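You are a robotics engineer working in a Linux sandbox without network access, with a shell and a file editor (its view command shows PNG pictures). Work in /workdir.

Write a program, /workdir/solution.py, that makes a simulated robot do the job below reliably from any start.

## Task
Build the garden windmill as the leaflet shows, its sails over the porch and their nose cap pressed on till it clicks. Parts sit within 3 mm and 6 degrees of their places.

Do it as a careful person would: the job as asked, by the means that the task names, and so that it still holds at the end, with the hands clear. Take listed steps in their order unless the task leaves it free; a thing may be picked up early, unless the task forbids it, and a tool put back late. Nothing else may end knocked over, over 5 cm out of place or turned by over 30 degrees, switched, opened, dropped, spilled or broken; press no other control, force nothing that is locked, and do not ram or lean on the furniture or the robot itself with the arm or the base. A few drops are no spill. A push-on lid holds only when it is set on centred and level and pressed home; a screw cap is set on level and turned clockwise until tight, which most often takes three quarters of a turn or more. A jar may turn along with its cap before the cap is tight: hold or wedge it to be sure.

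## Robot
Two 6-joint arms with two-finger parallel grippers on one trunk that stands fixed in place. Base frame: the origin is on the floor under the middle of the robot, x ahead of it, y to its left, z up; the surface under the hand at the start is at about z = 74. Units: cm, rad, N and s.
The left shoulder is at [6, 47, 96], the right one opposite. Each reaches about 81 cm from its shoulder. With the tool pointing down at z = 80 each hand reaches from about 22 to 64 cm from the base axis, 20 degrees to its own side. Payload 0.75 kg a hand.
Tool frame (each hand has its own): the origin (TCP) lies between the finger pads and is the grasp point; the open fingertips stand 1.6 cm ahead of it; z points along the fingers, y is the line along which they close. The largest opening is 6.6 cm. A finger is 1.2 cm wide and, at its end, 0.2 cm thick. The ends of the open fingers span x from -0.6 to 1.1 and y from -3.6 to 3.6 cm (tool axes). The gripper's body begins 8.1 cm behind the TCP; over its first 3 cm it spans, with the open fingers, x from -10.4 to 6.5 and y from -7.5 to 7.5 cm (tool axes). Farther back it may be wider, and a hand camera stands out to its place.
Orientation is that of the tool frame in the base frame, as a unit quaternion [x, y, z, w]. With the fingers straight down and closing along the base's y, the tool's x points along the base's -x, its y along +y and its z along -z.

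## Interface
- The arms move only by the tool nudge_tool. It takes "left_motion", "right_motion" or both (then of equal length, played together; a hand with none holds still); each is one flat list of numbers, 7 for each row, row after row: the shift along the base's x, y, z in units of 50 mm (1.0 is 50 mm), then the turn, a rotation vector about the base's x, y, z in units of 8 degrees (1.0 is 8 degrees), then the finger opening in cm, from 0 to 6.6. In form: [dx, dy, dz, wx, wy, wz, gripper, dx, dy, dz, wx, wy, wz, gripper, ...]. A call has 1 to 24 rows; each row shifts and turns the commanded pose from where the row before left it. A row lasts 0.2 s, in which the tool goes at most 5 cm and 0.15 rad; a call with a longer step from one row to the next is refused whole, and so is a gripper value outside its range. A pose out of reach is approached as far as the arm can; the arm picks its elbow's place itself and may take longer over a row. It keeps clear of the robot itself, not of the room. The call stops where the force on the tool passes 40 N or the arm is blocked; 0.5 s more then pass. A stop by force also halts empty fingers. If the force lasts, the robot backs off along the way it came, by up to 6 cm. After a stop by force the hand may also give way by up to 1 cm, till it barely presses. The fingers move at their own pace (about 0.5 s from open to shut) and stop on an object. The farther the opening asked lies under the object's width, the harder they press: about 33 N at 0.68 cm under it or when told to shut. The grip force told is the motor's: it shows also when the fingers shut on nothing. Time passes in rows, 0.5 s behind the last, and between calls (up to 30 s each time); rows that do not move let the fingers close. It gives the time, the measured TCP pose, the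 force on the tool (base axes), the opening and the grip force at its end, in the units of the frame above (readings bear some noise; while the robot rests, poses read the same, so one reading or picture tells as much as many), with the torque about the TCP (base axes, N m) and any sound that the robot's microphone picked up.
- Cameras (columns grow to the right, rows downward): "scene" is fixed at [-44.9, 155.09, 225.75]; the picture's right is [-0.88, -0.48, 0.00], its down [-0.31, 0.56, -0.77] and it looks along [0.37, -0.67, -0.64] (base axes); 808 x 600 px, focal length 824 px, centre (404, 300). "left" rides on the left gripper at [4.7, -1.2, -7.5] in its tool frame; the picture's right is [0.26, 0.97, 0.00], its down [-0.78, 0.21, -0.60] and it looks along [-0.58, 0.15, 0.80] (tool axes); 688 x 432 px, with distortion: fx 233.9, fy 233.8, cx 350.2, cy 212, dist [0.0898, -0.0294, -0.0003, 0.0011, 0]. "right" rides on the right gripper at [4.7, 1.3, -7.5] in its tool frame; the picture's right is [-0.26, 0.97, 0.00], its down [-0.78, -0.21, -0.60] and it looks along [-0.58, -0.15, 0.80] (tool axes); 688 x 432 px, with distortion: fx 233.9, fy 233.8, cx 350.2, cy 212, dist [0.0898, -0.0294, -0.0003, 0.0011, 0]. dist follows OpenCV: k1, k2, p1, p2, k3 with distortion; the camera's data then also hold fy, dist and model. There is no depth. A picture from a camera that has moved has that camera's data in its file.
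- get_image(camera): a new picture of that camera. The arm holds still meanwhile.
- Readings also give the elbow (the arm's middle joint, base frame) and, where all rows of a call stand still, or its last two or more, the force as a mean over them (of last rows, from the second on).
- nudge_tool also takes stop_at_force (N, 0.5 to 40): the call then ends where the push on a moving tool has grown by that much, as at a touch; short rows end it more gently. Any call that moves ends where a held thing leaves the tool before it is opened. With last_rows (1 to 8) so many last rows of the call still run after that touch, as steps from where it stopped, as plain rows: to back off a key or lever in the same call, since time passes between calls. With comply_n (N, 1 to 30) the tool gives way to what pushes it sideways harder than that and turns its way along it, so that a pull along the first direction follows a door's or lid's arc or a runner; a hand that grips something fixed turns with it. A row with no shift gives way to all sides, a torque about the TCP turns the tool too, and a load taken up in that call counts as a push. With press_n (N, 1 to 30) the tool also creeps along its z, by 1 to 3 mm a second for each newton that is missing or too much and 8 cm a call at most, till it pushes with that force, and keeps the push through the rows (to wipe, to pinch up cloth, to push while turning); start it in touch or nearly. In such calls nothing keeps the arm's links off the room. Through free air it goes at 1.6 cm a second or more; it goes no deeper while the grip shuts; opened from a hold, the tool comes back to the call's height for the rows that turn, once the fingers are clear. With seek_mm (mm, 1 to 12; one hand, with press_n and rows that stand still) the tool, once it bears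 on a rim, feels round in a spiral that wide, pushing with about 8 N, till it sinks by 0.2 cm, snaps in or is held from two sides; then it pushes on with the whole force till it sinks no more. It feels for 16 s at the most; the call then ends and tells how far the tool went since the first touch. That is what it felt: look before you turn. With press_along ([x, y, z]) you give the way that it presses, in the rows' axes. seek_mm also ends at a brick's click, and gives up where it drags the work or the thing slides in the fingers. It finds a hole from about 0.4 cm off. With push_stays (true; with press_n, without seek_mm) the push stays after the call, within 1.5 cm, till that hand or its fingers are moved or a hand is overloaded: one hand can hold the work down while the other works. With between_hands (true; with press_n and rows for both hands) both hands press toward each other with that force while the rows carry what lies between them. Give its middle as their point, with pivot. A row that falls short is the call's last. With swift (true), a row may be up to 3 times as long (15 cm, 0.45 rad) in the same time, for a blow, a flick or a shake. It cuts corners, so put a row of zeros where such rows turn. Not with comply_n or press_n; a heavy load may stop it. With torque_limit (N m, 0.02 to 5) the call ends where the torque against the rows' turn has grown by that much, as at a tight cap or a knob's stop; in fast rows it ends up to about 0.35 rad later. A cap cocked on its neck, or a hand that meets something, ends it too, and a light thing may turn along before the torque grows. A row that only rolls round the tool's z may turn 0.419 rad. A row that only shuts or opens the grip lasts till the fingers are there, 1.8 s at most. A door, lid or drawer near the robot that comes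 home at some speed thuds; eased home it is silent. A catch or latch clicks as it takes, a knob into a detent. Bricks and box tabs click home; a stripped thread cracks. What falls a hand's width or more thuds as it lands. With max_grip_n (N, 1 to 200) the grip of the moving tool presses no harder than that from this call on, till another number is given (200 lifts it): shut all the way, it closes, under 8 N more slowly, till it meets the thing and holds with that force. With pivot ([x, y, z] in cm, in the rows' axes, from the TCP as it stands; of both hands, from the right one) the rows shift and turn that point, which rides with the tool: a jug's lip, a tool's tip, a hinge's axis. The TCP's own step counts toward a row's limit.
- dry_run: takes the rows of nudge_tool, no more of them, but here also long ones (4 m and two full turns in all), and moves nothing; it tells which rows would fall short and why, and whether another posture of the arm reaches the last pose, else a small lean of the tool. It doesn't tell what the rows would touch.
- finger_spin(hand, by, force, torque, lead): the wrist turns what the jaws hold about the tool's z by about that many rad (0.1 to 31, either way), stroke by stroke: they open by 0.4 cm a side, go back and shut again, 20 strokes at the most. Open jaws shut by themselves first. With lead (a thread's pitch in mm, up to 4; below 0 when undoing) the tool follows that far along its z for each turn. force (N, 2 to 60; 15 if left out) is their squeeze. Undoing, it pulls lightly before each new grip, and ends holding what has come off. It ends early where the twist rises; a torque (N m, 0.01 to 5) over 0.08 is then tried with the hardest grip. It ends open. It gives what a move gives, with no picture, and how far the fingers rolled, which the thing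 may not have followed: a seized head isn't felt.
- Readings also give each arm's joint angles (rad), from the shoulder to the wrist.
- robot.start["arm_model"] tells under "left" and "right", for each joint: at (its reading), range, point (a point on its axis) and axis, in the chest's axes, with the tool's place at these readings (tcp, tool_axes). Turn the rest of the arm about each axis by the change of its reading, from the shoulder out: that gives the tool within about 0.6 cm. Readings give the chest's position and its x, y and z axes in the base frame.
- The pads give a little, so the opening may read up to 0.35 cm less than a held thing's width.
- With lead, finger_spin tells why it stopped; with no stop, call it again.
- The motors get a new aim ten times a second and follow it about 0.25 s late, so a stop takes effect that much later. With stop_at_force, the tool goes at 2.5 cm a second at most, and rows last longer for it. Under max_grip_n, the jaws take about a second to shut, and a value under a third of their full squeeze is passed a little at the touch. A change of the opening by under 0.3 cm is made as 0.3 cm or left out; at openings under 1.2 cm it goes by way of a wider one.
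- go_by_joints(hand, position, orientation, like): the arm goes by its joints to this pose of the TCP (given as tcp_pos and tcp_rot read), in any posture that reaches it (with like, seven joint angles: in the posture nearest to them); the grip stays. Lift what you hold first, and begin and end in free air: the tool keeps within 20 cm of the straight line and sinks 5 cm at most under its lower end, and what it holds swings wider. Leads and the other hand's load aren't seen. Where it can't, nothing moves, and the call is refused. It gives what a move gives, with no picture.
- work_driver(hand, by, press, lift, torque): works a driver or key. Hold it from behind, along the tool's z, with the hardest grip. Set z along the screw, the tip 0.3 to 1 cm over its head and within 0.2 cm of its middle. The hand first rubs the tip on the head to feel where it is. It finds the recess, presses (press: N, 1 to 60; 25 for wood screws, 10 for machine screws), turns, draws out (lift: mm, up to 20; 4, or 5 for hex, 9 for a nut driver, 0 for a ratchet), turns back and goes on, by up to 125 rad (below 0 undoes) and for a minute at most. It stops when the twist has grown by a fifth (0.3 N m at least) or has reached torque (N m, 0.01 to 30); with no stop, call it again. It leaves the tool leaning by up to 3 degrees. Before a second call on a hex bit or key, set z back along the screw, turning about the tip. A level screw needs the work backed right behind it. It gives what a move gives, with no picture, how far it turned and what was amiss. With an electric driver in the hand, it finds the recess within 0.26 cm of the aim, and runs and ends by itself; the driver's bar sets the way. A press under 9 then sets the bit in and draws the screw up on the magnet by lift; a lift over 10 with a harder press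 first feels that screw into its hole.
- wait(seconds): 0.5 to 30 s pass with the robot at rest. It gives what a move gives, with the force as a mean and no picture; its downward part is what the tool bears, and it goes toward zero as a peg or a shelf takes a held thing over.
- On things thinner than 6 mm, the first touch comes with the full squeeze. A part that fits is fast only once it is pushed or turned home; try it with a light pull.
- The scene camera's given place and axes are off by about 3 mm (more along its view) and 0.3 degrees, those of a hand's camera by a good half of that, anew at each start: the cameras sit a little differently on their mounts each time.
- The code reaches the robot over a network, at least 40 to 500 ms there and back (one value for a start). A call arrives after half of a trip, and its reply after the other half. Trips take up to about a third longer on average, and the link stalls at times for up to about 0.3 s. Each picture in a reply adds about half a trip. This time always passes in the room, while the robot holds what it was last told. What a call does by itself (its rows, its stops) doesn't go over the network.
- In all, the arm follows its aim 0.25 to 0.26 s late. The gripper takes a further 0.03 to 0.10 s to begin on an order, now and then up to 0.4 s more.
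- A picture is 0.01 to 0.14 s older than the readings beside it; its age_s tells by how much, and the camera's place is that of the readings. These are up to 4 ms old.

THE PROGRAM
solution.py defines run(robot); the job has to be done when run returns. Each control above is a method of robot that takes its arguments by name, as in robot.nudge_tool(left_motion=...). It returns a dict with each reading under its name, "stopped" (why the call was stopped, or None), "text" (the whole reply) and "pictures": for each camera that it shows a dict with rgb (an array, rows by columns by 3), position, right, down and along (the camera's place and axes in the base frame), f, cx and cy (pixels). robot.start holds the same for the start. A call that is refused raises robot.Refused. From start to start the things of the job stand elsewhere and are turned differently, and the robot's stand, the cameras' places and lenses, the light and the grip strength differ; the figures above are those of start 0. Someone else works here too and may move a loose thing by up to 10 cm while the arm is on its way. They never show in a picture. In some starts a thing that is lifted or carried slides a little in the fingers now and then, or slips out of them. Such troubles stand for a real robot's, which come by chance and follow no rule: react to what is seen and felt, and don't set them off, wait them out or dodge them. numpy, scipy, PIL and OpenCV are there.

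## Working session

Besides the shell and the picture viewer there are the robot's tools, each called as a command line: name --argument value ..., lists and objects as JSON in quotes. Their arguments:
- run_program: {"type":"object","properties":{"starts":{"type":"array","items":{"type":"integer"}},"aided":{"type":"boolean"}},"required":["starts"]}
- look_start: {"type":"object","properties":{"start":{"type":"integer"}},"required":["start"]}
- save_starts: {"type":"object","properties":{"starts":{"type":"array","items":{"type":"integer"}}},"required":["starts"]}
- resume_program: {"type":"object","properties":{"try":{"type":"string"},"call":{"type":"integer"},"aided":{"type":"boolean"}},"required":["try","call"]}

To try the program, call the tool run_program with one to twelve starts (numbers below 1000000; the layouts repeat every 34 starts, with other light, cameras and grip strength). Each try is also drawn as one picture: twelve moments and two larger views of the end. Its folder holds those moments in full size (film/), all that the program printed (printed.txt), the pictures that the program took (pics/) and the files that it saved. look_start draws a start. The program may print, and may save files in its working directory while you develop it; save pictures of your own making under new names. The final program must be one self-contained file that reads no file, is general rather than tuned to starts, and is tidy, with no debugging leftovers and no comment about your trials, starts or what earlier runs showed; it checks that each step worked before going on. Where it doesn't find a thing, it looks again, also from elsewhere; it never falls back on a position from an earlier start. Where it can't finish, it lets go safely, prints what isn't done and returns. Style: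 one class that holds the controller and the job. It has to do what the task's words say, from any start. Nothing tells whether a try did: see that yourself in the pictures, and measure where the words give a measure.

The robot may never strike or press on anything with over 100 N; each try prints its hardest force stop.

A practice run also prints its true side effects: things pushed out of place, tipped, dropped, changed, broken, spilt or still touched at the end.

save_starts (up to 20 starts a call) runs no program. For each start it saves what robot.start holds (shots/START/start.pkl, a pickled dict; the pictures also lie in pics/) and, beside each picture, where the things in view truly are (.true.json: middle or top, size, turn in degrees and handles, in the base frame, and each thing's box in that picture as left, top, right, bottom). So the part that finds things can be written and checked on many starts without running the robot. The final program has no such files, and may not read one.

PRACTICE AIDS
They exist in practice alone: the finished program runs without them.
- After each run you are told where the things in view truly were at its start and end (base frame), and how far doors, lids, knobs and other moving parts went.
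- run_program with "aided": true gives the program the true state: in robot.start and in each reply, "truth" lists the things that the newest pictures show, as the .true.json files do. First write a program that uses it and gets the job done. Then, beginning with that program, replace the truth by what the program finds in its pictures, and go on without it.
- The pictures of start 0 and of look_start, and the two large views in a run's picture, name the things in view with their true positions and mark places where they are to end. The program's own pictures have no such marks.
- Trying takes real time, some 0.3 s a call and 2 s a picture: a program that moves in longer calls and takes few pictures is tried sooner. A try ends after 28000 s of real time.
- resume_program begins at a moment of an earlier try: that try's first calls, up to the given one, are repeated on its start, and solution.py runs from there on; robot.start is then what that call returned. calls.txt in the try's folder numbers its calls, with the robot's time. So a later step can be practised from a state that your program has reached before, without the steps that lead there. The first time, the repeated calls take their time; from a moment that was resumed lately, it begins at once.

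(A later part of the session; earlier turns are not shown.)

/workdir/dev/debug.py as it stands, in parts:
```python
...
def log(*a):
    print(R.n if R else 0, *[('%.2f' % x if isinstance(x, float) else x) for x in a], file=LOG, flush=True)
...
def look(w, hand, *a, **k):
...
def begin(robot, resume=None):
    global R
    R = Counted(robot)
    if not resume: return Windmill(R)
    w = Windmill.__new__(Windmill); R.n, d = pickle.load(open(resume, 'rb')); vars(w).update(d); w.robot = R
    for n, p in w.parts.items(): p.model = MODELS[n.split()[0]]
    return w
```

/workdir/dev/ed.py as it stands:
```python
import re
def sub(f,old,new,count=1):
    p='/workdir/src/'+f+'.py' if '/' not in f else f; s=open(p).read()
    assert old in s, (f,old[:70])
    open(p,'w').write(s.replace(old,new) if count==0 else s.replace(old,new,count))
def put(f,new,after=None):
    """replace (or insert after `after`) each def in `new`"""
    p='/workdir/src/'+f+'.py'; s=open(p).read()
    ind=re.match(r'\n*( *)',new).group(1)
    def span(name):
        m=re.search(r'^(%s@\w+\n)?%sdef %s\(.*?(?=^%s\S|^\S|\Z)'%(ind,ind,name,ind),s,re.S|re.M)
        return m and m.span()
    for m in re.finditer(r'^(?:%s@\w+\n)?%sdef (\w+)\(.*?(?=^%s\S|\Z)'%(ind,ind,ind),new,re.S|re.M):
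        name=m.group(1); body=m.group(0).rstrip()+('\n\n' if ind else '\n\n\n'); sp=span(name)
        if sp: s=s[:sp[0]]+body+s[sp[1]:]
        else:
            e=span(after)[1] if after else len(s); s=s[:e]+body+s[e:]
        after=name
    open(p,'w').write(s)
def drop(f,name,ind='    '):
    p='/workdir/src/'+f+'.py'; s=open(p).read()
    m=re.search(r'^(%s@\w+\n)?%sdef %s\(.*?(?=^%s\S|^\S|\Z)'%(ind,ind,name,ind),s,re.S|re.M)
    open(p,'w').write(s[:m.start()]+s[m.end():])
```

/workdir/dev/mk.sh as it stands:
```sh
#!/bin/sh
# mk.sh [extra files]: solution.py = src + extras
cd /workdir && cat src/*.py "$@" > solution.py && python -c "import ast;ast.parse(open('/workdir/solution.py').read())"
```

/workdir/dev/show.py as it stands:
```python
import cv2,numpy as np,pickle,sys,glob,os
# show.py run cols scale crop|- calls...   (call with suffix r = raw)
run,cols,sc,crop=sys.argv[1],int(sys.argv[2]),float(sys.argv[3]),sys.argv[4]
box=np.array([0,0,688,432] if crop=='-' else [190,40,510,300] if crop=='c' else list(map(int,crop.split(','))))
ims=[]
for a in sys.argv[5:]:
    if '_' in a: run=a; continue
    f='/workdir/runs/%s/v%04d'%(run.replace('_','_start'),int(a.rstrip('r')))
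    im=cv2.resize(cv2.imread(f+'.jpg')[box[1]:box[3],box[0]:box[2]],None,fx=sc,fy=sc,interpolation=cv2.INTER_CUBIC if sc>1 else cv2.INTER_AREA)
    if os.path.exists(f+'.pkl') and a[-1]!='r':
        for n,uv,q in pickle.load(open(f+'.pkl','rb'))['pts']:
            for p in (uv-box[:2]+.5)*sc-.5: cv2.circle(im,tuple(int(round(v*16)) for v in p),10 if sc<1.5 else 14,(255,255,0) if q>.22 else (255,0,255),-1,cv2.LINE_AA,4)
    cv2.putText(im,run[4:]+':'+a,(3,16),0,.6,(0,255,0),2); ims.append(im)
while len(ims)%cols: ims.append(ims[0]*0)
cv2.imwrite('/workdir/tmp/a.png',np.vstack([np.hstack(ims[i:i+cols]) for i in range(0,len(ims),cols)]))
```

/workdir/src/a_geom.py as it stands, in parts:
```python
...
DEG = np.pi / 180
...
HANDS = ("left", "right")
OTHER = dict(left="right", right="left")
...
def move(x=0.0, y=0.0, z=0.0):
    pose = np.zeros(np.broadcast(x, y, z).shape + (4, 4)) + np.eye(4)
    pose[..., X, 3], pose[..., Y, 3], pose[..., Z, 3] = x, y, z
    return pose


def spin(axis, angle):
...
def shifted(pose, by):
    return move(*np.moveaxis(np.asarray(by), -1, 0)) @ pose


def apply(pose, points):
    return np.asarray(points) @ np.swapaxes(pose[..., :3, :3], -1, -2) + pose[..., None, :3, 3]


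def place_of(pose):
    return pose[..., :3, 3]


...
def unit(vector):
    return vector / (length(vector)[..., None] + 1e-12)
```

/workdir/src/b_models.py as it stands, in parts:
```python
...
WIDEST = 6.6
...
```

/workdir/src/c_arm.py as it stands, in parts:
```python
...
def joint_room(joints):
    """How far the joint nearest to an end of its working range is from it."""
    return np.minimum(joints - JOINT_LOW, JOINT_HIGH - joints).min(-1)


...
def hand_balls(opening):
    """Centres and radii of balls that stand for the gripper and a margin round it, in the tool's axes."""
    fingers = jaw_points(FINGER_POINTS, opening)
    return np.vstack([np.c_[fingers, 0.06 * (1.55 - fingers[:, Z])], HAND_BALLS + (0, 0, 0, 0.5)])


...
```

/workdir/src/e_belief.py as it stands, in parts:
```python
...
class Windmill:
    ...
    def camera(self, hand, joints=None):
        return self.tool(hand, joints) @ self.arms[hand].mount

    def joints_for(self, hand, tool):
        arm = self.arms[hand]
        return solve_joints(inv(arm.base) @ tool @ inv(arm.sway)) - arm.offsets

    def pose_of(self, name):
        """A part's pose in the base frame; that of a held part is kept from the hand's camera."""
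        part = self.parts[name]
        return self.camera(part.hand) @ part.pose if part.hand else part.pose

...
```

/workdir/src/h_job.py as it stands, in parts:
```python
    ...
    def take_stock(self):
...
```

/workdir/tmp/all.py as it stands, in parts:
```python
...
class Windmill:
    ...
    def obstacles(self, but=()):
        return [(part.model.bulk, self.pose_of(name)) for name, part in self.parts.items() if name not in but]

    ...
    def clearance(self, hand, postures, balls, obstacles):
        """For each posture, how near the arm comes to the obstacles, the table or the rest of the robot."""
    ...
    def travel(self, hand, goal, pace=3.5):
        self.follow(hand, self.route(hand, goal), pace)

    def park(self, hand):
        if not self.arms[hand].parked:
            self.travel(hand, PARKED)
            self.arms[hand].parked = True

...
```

run_program --starts '[28]' --aided true

```text
start 28: the program ran to its end; ended at 248 s after 163 calls; force stops 0; side effects: mill rail6 is still touched; picture: runs/025_start28/film.png
truly, at the start (base frame, cm): windmill foot middle [36.1, -10.9, 77.6], turned 1.0 degrees; porch middle [41.2, 0.7, 75.9], turned -57.0 degrees; stage deck middle [52.7, 9.7, 75.6], turned -88.0 degrees; white railing middle [26.5, 17.4, 76.6], turned -88.0 degrees; white railing middle [26.7, 10.4, 76.6], turned -88.0 degrees; white railing middle [29.9, 17.5, 76.6], turned -88.0 degrees; white railing middle [30.1, 10.5, 76.6], turned -88.0 degrees; white railing middle [33.3, 17.6, 76.6], turned -88.0 degrees; white railing middle [33.5, 10.6, 76.6], turned -88.0 degrees; white railing middle [36.7, 17.7, 76.6], turned -88.0 degrees; white railing middle [36.9, 10.7, 76.6], turned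 -88.0 degrees; large thatched storey middle [58.7, 26.8, 76.9], turned -157.0 degrees; medium thatched storey middle [42.7, 31.0, 76.8], turned -57.0 degrees; small thatched storey middle [29.7, 28.4, 76.7], turned -113.0 degrees; green cap floor middle [33.5, -24.2, 75.3], turned -88.0 degrees; windshaft middle [34.6, -45.7, 80.0], turned -107.0 degrees
truly, at the end (base frame, cm): windmill foot middle [36.1, -10.9, 77.6], turned 1.0 degrees; stage deck middle [36.0, -9.4, 82.3], turned -178.0 degrees; white railing middle [26.6, 17.4, 76.6], turned -88.0 degrees; white railing middle [26.8, 10.4, 76.6], turned -88.0 degrees; white railing middle [30.0, 17.5, 76.6], turned -88.0 degrees; white railing middle [30.2, 10.5, 76.6], turned -88.0 degrees; white railing middle [35.7, -1.6, 81.1], turned -178.0 degrees; white railing middle [30.5, -5.5, 84.8], turned 46.0 degrees; white railing middle [37.0, 10.7, 76.6], turned -88.0 degrees; large thatched storey middle [58.7, 26.8, 76.9], turned -157.0 degrees; medium thatched storey middle [42.7, 31.0, 76.8], turned -57.0 degrees; small thatched storey middle [29.7, 28.4, 76.7], turned -113.0 degrees; green cap floor middle [33.5, -24.2, 75.3], turned -88.0 degrees; windshaft middle [34.6, -45.7, 80.0], turned -107.0 degrees; cap roof middle [32.3, -33.2, 76.0], turned 7.0 degrees; cream sail pair middle [45.7, -34.2, 74.6], turned -89.0 degrees
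```

```bash
cd /workdir; grep -v "look\|hover" runs/025_start28/log.txt | cut -c1-150 | head -150; tail -1 runs/025_start28/calls.txt
```

```text
26 ===== porch cpu 8
26 plan porch right 0.42 2.60 0.17
30     true porch [41.2, 0.7, 75.9] -57.00 0 [74.0, 77.9] err [-0.28  0.19  0.05]
33     true porch [41.2, 0.7, 75.9] -57.00 0 [74.0, 77.9] err [-0.29  0.18  0.05]
33 at grip [ 0.06 -0.02  0.05 -0.    0.    0.  ]
36 upset porch 0.30 [-0.01  0.21  0.01  0.02  0.   -0.  ]
36     true porch [41.2, 1.0, 79.5] -57.00 1 [77.5, 81.5] err [-0.24  0.14  0.01]
36 held 2.49 [-0.17 -0.   -0.03  0.    0.01  0.  ]
40     true porch [36.2, -16.6, 79.8] 1.00 0 [77.9, 81.8] err [-0.01  0.09  0.06]
44     true porch [36.2, -16.6, 77.9] 1.00 0 [75.9, 79.8] err [-0.02  0.1   0.04]
47     true porch [36.1, -16.6, 77.8] 2.00 0 [75.8, 79.7] err [0.   0.04 0.01]
50     true porch [36.2, -16.6, 77.9] 2.00 0 [75.9, 79.8] err [-0.01  0.08  0.  ]
51 tap 0.60 [-0.    0.02  0.22  0.    0.    0.01]
52 home [0.01 0.04 0.22 0.   0.   0.  ]
53 home [ 0.02  0.05  0.22  0.    0.   -0.  ]
54 home [ 0.04  0.11  0.2   0.01  0.   -0.  ]
58     true porch [36.2, -16.6, 77.3] 1.00 0 [75.4, 79.3] err [0.   0.06 0.02]
58 left porch True [ 0.05  0.06  0.18  0.02 -0.   -0.01]
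58 ===== deck cpu 10
58 plan deck left 0.64 3.00 0.50
62     true age deck [52.7, 9.7, 75.6] -88.00 0 [74.0, 77.2] err [-0.25  0.35  0.01]
65     true age deck [52.7, 9.7, 75.6] -88.00 0 [74.0, 77.2] err [-0.24  0.35  0.01]
65 at grip [ 0.09  0.1  -0.07 -0.    0.   -0.  ]
68     true age deck [52.6, 9.7, 78.6] -88.00 0 [76.9, 80.3] err [-0.29  0.32  0.04]
68 held 2.94 [-0.09 -0.    0.01 -0.    0.    0.  ]
71     true age deck [36.0, -10.6, 83.3] -179.00 1 [81.5, 85.1] err [-0.12  0.16  0.21]
75     true age deck [36.1, -10.8, 82.4] -179.00 1 [80.7, 84.2] err [-0.16  0.17  0.2 ]
78     true age deck [36.1, -11.0, 82.6] -179.00 1 [80.9, 84.4] err [-0.08  0.24  0.19]
79 tap 1.40 [ 0.05  0.02  1.35  0.   -0.   -0.  ]
82 tap 1.40 [-0.02 -0.15  1.21 -0.01 -0.    0.  ]
89 tap 1.40 [-0.08 -0.04  0.82 -0.    0.   -0.  ]
90 home [-0.03 -0.06  0.5  -0.   -0.   -0.  ]
91 home [-0.02 -0.05  0.45 -0.01  0.   -0.  ]
92 home [ 0.03 -0.06  0.33 -0.01  0.01 -0.  ]
96     true age deck [36.0, -10.9, 81.4] -179.00 0 [79.8, 83.0] err [0.01 0.24 0.13]
96 left deck True [-0.    0.11  0.12 -0.01  0.01  0.01]
96 ===== railing 5 cpu 11
96 plan railing 5 left 0.23 0.50 0.17
99     true  railing [33.3, 17.6, 76.6] -88.00 0 [75.0, 78.2] err [-0.37  0.11  0.03]
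102     true  railing [33.3, 17.6, 76.6] -88.00 0 [75.0, 78.2] err [-0.37  0.11  0.04]
102 at grip [ 0.05 -0.01  0.12  0.   -0.   -0.01]
105     true  railing [33.3, 17.5, 80.1] -88.00 0 [78.5, 81.7] err [-0.39  0.14  0.04]
105 held 0.39 [-0.05  0.   -0.15  0.02  0.    0.  ]
107 upset railing 5 1 [ 0.   -0.1  -0.02 -0.03 -0.   -0.  ]
107     true  railing [36.0, -3.2, 84.9] -179.00 2 [83.3, 86.5] err [-0.19  0.27  0.03]
111     true  railing [35.8, -3.3, 82.9] -179.00 3 [81.3, 84.5] err [-0.13  0.34  0.09]
114     true  railing [35.9, -3.3, 83.1] -179.00 3 [81.4, 84.7] err [-0.2   0.26  0.07]
117     true  railing [35.9, -3.3, 83.0] -179.00 3 [81.3, 84.6] err [-0.18  0.29  0.05]
118 tap 0.60 [-0.05 -0.02  0.55 -0.    0.    0.  ]
121 tap 0.60 [-0.03 -0.07  0.6  -0.    0.   -0.  ]
126 tap 0.60 [-0.02 -0.09  0.53  0.    0.01 -0.  ]
129 tap 0.60 [-0.09 -0.1   0.56  0.    0.    0.  ]
132     true  railing [35.8, -3.2, 82.9] -178.00 2 [81.2, 84.5] err [-0.12  0.27  0.19]
135     true  railing [35.9, -3.3, 82.9] -178.00 3 [81.3, 84.6] err [-0.2   0.29  0.27]
136 tap 0.60 [-0.05 -0.08  0.49  0.    0.    0.  ]
139 tap 0.60 [-0.01 -0.08  0.46  0.    0.   -0.  ]
142 tap 0.60 [-0.03  0.01  0.73  0.    0.   -0.  ]
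145 tap 0.60 [-0.01 -0.17  0.32 -0.    0.    0.  ]
146 home [-0.08 -0.24  0.11 -0.    0.   -0.  ]
147 home [-0.1  -0.32 -0.15 -0.    0.   -0.  ]
148 home [-0.1  -0.4  -0.96 -0.    0.   -0.  ]
152     true  railing [35.7, -1.6, 81.1] -178.00 23 [79.5, 82.7] err [ 0.08 -1.    0.25]
152 left railing 5 False [-0.11 -0.41 -0.97 -0.    0.   -0.  ]
152 ===== railing 6 cpu 14
152 plan railing 6 left 0.26 0.50 0.17
154     true  railing [33.5, 10.6, 76.6] -88.00 0 [75.0, 78.2] err [-0.31  0.14  0.05]
157     true  railing [33.5, 10.6, 76.6] -88.00 0 [75.0, 78.2] err [-0.31  0.16  0.05]
157 at grip [ 0.02  0.11 -0.   -0.   -0.   -0.  ]
160     true  railing [33.7, 10.3, 80.3] -88.00 1 [78.7, 81.9] err [-0.34  0.21  0.07]
160 held 0.39 [-0.03  0.   -0.05  0.03 -0.    0.  ]
163     true  railing [30.5, -5.5, 84.8] 46.00 1 [83.2, 86.4] err [-0.14  0.14  0.11]
163 Traceback (most recent call last):
  File "solution.py", line 1485, in run
    try: w.mount(n)
         ~~~~~~~^^^
  File "solution.py", line 1418, in mount
    self.check_load(hand)
    ~~~~~~~~~~~~~~~^^^^^^
  File "solution.py", line 1328, in check_load
    raise RuntimeError(f"the {name} is not in the hand")
RuntimeError: the railing 6 is not in the hand

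163 ===== end cpu 15
163 247.6 s get_image
```

```bash
cd /workdir && grep "look\|hover" runs/025_start28/log.txt | cut -c1-130 | sed -n 10,42p; python dev/show.py 025_28 3 0.95 - 68 71 75 96 99 105 107 117 163
```

```text
50 hover [0. 0.] [ 0.02  0.05  0.75  0.   -0.    0.  ]
58   look right foo:44 flo:42 roo:45 blo:55 cre:40 por:69 fin:9
62   look left dec:37 rac:15 lar:51 rai8:18 rai7:17
65   look left dec:26 lar:54
68   look left lar:49 rac:10 rai8:29 dec:28
71   look left rac:26 rai4:13 nos:31 rai8:13 rai6:12 rai2:16 dec:28
75   look left rac:28 nos:25 rai4:2 rai8:3 rai6:10 rai2:2 dec:29
75 hover [0. 0.] [-0.06  0.17  1.2   0.    0.   -0.  ]
78   look left rac:28 nos:27 rai4:5 rai8:6 rai6:3 rai2:3 dec:29
78 hover [0. 0.] [ 0.02  0.03  1.38  0.   -0.   -0.  ]
81 hover [-0.02 -0.01] [ 0.01 -0.05  1.53  0.   -0.    0.  ]
84 hover [-0.02 -0.01] [-0.11 -0.04  1.41  0.    0.   -0.  ]
86 hover [-0.02 -0.01] [ 0.05 -0.02  1.63  0.   -0.   -0.01]
88 hover [-0.02 -0.01] [-0.04 -0.08  1.63  0.    0.    0.  ]
96   look left dec:39 rac:28 flo:37 rai8:21 nos:25 rai2:18 rai4:16 rai6:21
99   look left rac:21 foo:22 dec:42 rai3:32 rai7:30 rai5:34 rai4:35 rai8:36 rai6:37 rai1:38 lar:58 med:39
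102   look left rac:20 rai5:27 rai1:36 foo:15 rai6:32 rai3:35 rai8:33 rai7:29 med:42
105   look left rac:27 rai1:38 rai3:38 foo:19 med:31 rai7:29 lar:62 rai5:32
107   look left dec:36 foo:34 rac:32 rai8:40 roo:44 rai6:40 flo:17 rai4:41 cre:59 rai1:36 rai3:35 rai7:29 rai2:37 rai5:33
111   look left dec:33 foo:27 rac:33 rai8:41 rai6:40 roo:39 rai4:44 cre:55 blo:24 rai1:27 rai3:18 rai2:37 rai7:21 rai5:33
111 hover [0. 0.] [ 0.03 -0.05  0.64 -0.    0.   -0.  ]
114   look left dec:34 foo:32 rac:32 rai8:40 rai6:39 roo:39 rai4:43 cre:56 blo:27 rai1:26 rai3:15 rai2:36 rai7:18 rai5:32
114 hover [0. 0.] [-0.01  0.04  0.83  0.   -0.   -0.  ]
117   look left dec:33 foo:28 rac:33 rai8:42 rai6:41 roo:39 rai4:45 cre:56 blo:26 rai1:25 rai3:17 rai2:36 rai7:21 rai5:32
117 hover [0. 0.] [-0.03  0.01  0.72 -0.    0.   -0.  ]
120 hover [0.03 0.  ] [ 0.01  0.02  0.9  -0.   -0.   -0.01]
123 hover [0.02 0.01] [-0.02  0.03  0.86  0.    0.   -0.  ]
125 hover [0.02 0.01] [ 0.05  0.02  0.85  0.    0.   -0.  ]
128 hover [0.02 0.01] [ 0.02  0.02  0.9  -0.    0.   -0.  ]
132   look left dec:33 foo:28 rac:33 rai8:39 rai6:42 rai4:47 roo:37 cre:54 blo:28 rai1:26 rai3:16 rai2:35 rai7:17 rai5:34
132 hover [0.02 0.01] [ 0.01 -0.07  0.76 -0.   -0.    0.  ]
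135   look left dec:33 foo:29 rac:33 rai8:43 rai6:41 roo:39 rai4:46 cre:58 blo:29 rai1:26 rai3:15 rai2:37 rai7:20 rai5:30
135 hover [0.02 0.01] [-0.01  0.02  0.83  0.    0.01  0.  ]
```

View /workdir/tmp/a.png

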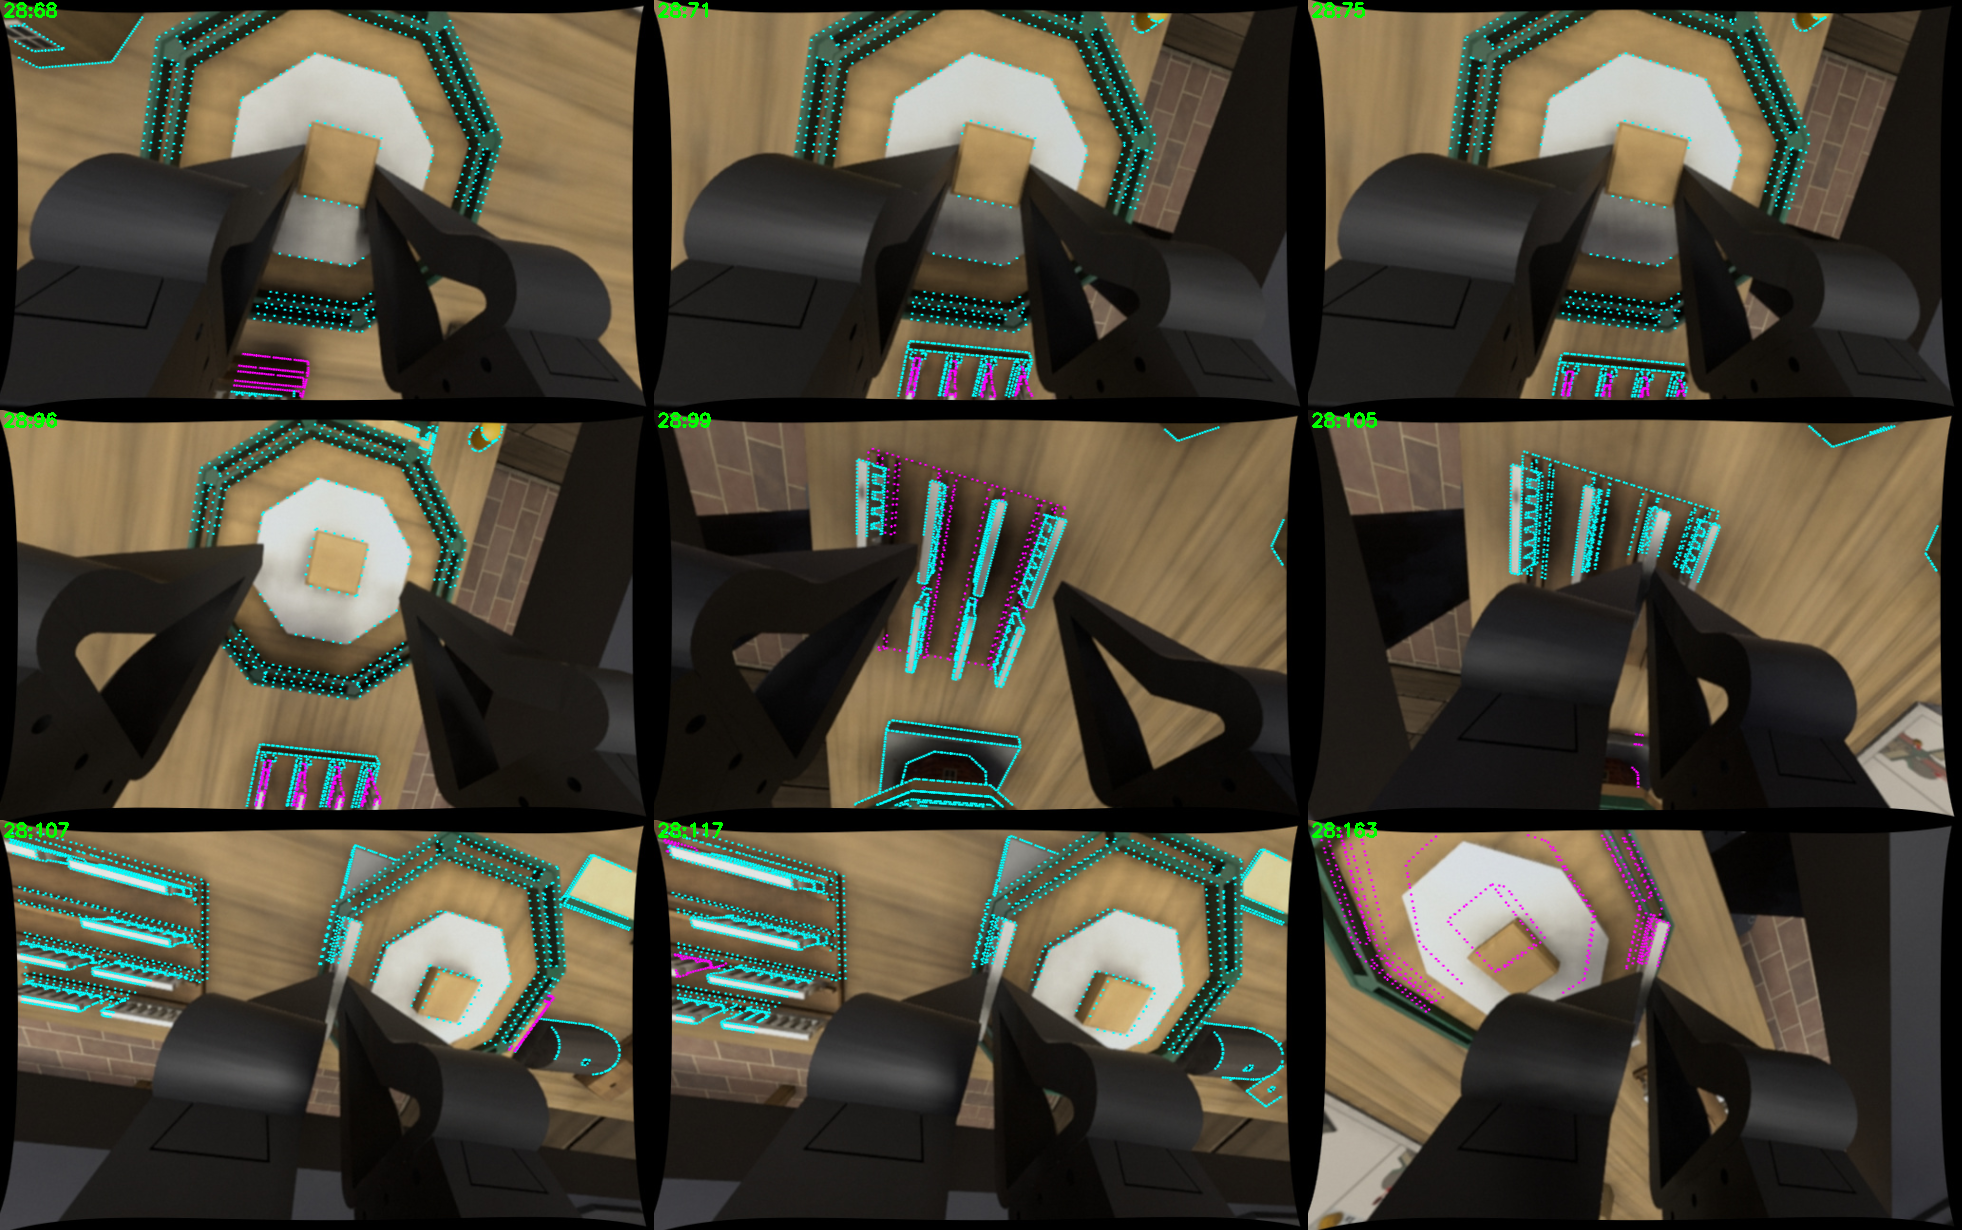

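```bash
cd /workdir && python dev/show.py 025_28 2 2.9 190,0,520,310 96 96r; cp tmp/a.png tmp/b.png; python dev/show.py 025_28 2 2.9 290,0,620,280 117 117r; python -c "
import cv2,numpy as np
cv2.imwrite('tmp/a.png',np.vstack([cv2.imread('tmp/b.png')[:560],cv2.imread('tmp/a.png')]))"
```

```text
(no output)
```

View /workdir/tmp/a.png

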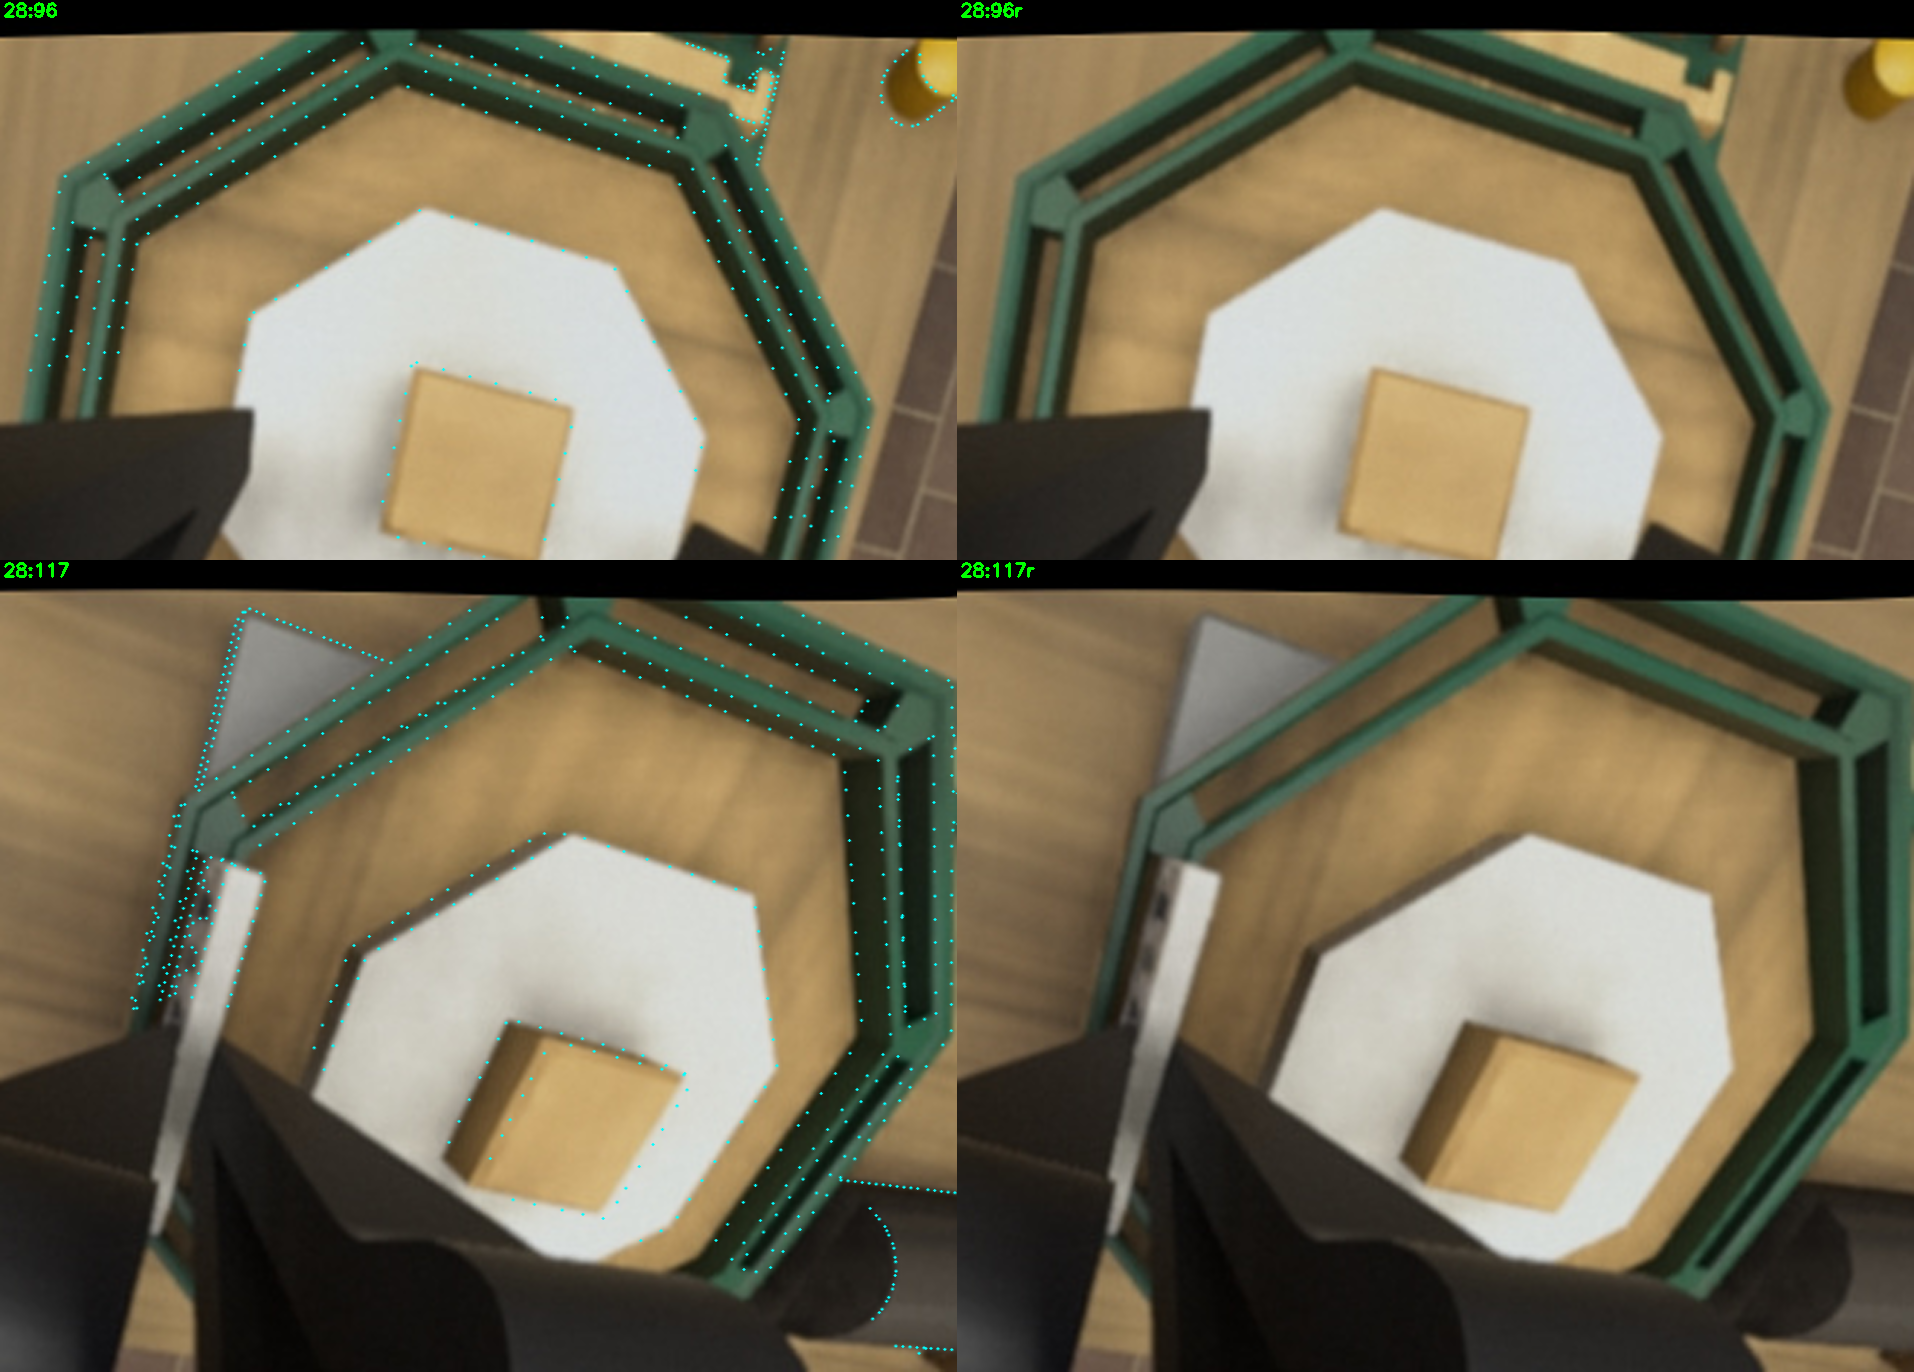

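```bash
cd /workdir/dev && python - <<'EOF'
from ed import *
put('g_plan','''
    def viewpoints(self, hand, point, distance):
        """Clear postures in which the hand's camera has this point just beyond the fingertips."""
        heading, pitch, roll = np.mgrid[0:360:20, -20:90:20, -150:151:75].reshape(3, -1) * DEG
        tools = spin(Z, heading) @ spin(Y, np.pi - pitch) @ spin(Z, roll)
        target = self.arms[hand].mount @ spin(X, 20 * DEG) @ move(z=distance)
        postures = self.joints_for(hand, shifted(tools, point - place_of(tools @ target)))
        postures = postures[joint_room(postures) > 0.1]
        return postures[self.clearance(hand, postures, hand_balls(WIDEST), self.obstacles()) > 2.5]
''','park')
EOF
cat > ../tmp/exp.py <<'EOF'

def run(robot):
    w=begin(robot); w.take_stock()
    for hand in HANDS:
        w.park(OTHER[hand])
        for n in ['foot','deck','porch','railing 3','large','medium','small','floor','shaft','roof','cream','red','finial','nose']:
            if n not in w.parts: continue
            m=w.parts[n].model; p=apply(w.pose_of(n),[(m.low+m.high)/2+(0,0,2*(n=='shaft'))])[0]
            if n!='foot' and (p[1]>0)!=(hand=='left'): continue
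            Q=w.viewpoints(hand,p,13.5+min(m.radius,8)*.4)
            if not len(Q): continue
            d=unit(place_of(w.camera(hand,Q))-p); ok=d[:,2]>.15; Q,d=Q[ok],d[ok]
            if not len(Q): continue
            pick=[d[:,2].argmax()]
            for k in range(4): pick.append((d@d[pick].T).max(1).argmin())
            for k in dict.fromkeys(pick):
                try: w.travel(hand,Q[k]); w.look(hand)
                except RuntimeError as e: log(n,e)
EOF
./mk.sh dev/debug.py tmp/exp.py
```

```text
(no output)
```

run_program --starts '[28,9,20]'

```text
start 28: the program ran to its end; ended at 589 s after 215 calls; force stops 0; side effects: none; picture: runs/026_start28/film.png
truly, at the start (base frame, cm): windmill foot middle [36.1, -10.9, 77.6], turned 1.0 degrees; porch middle [41.2, 0.7, 75.9], turned -57.0 degrees; stage deck middle [52.7, 9.7, 75.6], turned -88.0 degrees; white railing middle [26.5, 17.4, 76.6], turned -88.0 degrees; white railing middle [26.7, 10.4, 76.6], turned -88.0 degrees; white railing middle [29.9, 17.5, 76.6], turned -88.0 degrees; white railing middle [30.1, 10.5, 76.6], turned -88.0 degrees; white railing middle [33.3, 17.6, 76.6], turned -88.0 degrees; white railing middle [33.5, 10.6, 76.6], turned -88.0 degrees; white railing middle [36.7, 17.7, 76.6], turned -88.0 degrees; white railing middle [36.9, 10.7, 76.6], turned -88.0 degrees; large thatched storey middle [58.7, 26.8, 76.9], turned -157.0 degrees; medium thatched storey middle [42.7, 31.0, 76.8], turned -57.0 degrees; small thatched storey middle [29.7, 28.4, 76.7], turned -113.0 degrees; green cap floor middle [33.5, -24.2, 75.3], turned -88.0 degrees; windshaft middle [34.6, -45.7, 80.0], turned -107.0 degrees
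truly, at the end (base frame, cm): windmill foot middle [36.1, -10.9, 77.6], turned 1.0 degrees; porch middle [41.2, 0.7, 75.9], turned -57.0 degrees; stage deck middle [52.7, 9.7, 75.6], turned -88.0 degrees; white railing middle [26.5, 17.4, 76.6], turned -88.0 degrees; white railing middle [26.7, 10.4, 76.6], turned -88.0 degrees; white railing middle [29.9, 17.5, 76.6], turned -88.0 degrees; white railing middle [30.1, 10.5, 76.6], turned -88.0 degrees; white railing middle [33.3, 17.6, 76.6], turned -88.0 degrees; white railing middle [33.5, 10.6, 76.6], turned -88.0 degrees; white railing middle [36.7, 17.7, 76.6], turned -88.0 degrees; white railing middle [36.9, 10.7, 76.6], turned -88.0 degrees; large thatched storey middle [58.7, 26.8, 76.9], turned -157.0 degrees; medium thatched storey middle [42.7, 31.0, 76.8], turned -57.0 degrees; small thatched storey middle [29.7, 28.4, 76.7], turned -113.0 degrees; green cap floor middle [33.5, -24.2, 75.3], turned -88.0 degrees; windshaft middle [34.6, -45.7, 80.0], turned -107.0 degrees

start 9: the program ran to its end; ended at 561 s after 225 calls; force stops 0; side effects: none; picture: runs/026_start9/film.png
truly, at the start (base frame, cm): windmill foot middle [42.4, 3.2, 77.6], turned -158.0 degrees; porch middle [36.2, -28.6, 75.9], turned -169.0 degrees; stage deck middle [45.5, 23.1, 75.6], turned -76.0 degrees; white railing middle [23.4, 21.3, 76.6], turned -83.0 degrees; white railing middle [24.2, 14.3, 76.6], turned -83.0 degrees; white railing middle [26.8, 21.7, 76.6], turned -83.0 degrees; white railing middle [27.6, 14.7, 76.6], turned -83.0 degrees; white railing middle [30.2, 22.1, 76.6], turned -83.0 degrees; white railing middle [31.0, 15.1, 76.6], turned -83.0 degrees; white railing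 middle [33.5, 22.5, 76.6], turned -83.0 degrees; white railing middle [34.3, 15.5, 76.6], turned -83.0 degrees; large thatched storey middle [28.3, 50.9, 76.9], turned -70.0 degrees; medium thatched storey middle [45.1, 44.9, 76.8], turned -112.0 degrees; small thatched storey middle [29.2, 34.7, 76.7], turned 59.0 degrees; green cap floor middle [65.6, -22.1, 75.3], turned -137.0 degrees; windshaft middle [41.0, -37.1, 80.0], turned -89.0 degrees
truly, at the end (base frame, cm): windmill foot middle [42.4, 3.2, 77.6], turned -158.0 degrees; porch middle [36.2, -28.6, 75.9], turned -169.0 degrees; stage deck middle [45.5, 23.1, 75.6], turned -76.0 degrees; white railing middle [23.4, 21.3, 76.6], turned -83.0 degrees; white railing middle [24.2, 14.3, 76.6], turned -83.0 degrees; white railing middle [26.8, 21.7, 76.6], turned -83.0 degrees; white railing middle [27.6, 14.7, 76.6], turned -83.0 degrees; white railing middle [30.2, 22.1, 76.6], turned -83.0 degrees; white railing middle [31.0, 15.1, 76.6], turned -83.0 degrees; white railing middle [33.5, 22.5, 76.6], turned -83.0 degrees; white railing middle [34.3, 15.5, 76.6], turned -83.0 degrees; large thatched storey middle [28.3, 50.9, 76.9], turned -70.0 degrees; medium thatched storey middle [45.1, 44.9, 76.8], turned -112.0 degrees; small thatched storey middle [29.2, 34.7, 76.7], turned 59.0 degrees; green cap floor middle [65.6, -22.1, 75.3], turned -137.0 degrees; windshaft middle [41.0, -37.1, 80.0], turned -89.0 degrees

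start 20: the program ran to its end; ended at 560 s after 223 calls; force stops 0; side effects: none; picture: runs/026_start20/film.png
truly, at the start (base frame, cm): windmill foot middle [46.1, -1.0, 77.6], turned 22.0 degrees; porch middle [32.8, 6.1, 75.9], turned -133.0 degrees; stage deck middle [48.8, 20.3, 75.6], turned -99.0 degrees; white railing middle [21.7, 21.8, 76.6], turned -76.0 degrees; white railing middle [23.3, 15.0, 76.6], turned -76.0 degrees; white railing middle [25.0, 22.6, 76.6], turned -76.0 degrees; white railing middle [26.7, 15.8, 76.6], turned -76.0 degrees; white railing middle [28.3, 23.4, 76.6], turned -76.0 degrees; white railing middle [30.0, 16.6, 76.6], turned -76.0 degrees; white railing middle [31.6, 24.2, 76.6], turned -76.0 degrees; white railing middle [33.3, 17.4, 76.6], turned -76.0 degrees; large thatched storey middle [55.7, 38.9, 76.9], turned -26.0 degrees; medium thatched storey middle [39.5, 51.1, 76.8], turned 27.0 degrees; small thatched storey middle [40.6, 36.0, 76.7], turned 54.0 degrees; green cap floor middle [29.8, -12.5, 75.3], turned -65.0 degrees; windshaft middle [34.8, -36.9, 80.0], turned -73.0 degrees
truly, at the end (base frame, cm): windmill foot middle [46.1, -1.0, 77.6], turned 22.0 degrees; porch middle [32.8, 6.1, 75.9], turned -133.0 degrees; stage deck middle [48.8, 20.3, 75.6], turned -99.0 degrees; white railing middle [21.7, 21.8, 76.6], turned -76.0 degrees; white railing middle [23.3, 15.0, 76.6], turned -76.0 degrees; white railing middle [25.0, 22.6, 76.6], turned -76.0 degrees; white railing middle [26.7, 15.8, 76.6], turned -76.0 degrees; white railing middle [28.3, 23.4, 76.6], turned -76.0 degrees; white railing middle [30.0, 16.6, 76.6], turned -76.0 degrees; white railing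 middle [31.6, 24.2, 76.6], turned -76.0 degrees; white railing middle [33.3, 17.4, 76.6], turned -76.0 degrees; large thatched storey middle [55.7, 38.9, 76.9], turned -26.0 degrees; medium thatched storey middle [39.5, 51.1, 76.8], turned 27.0 degrees; small thatched storey middle [40.6, 36.0, 76.7], turned 54.0 degrees; green cap floor middle [29.8, -12.5, 75.3], turned -65.0 degrees; windshaft middle [34.8, -36.9, 80.0], turned -73.0 degrees
```

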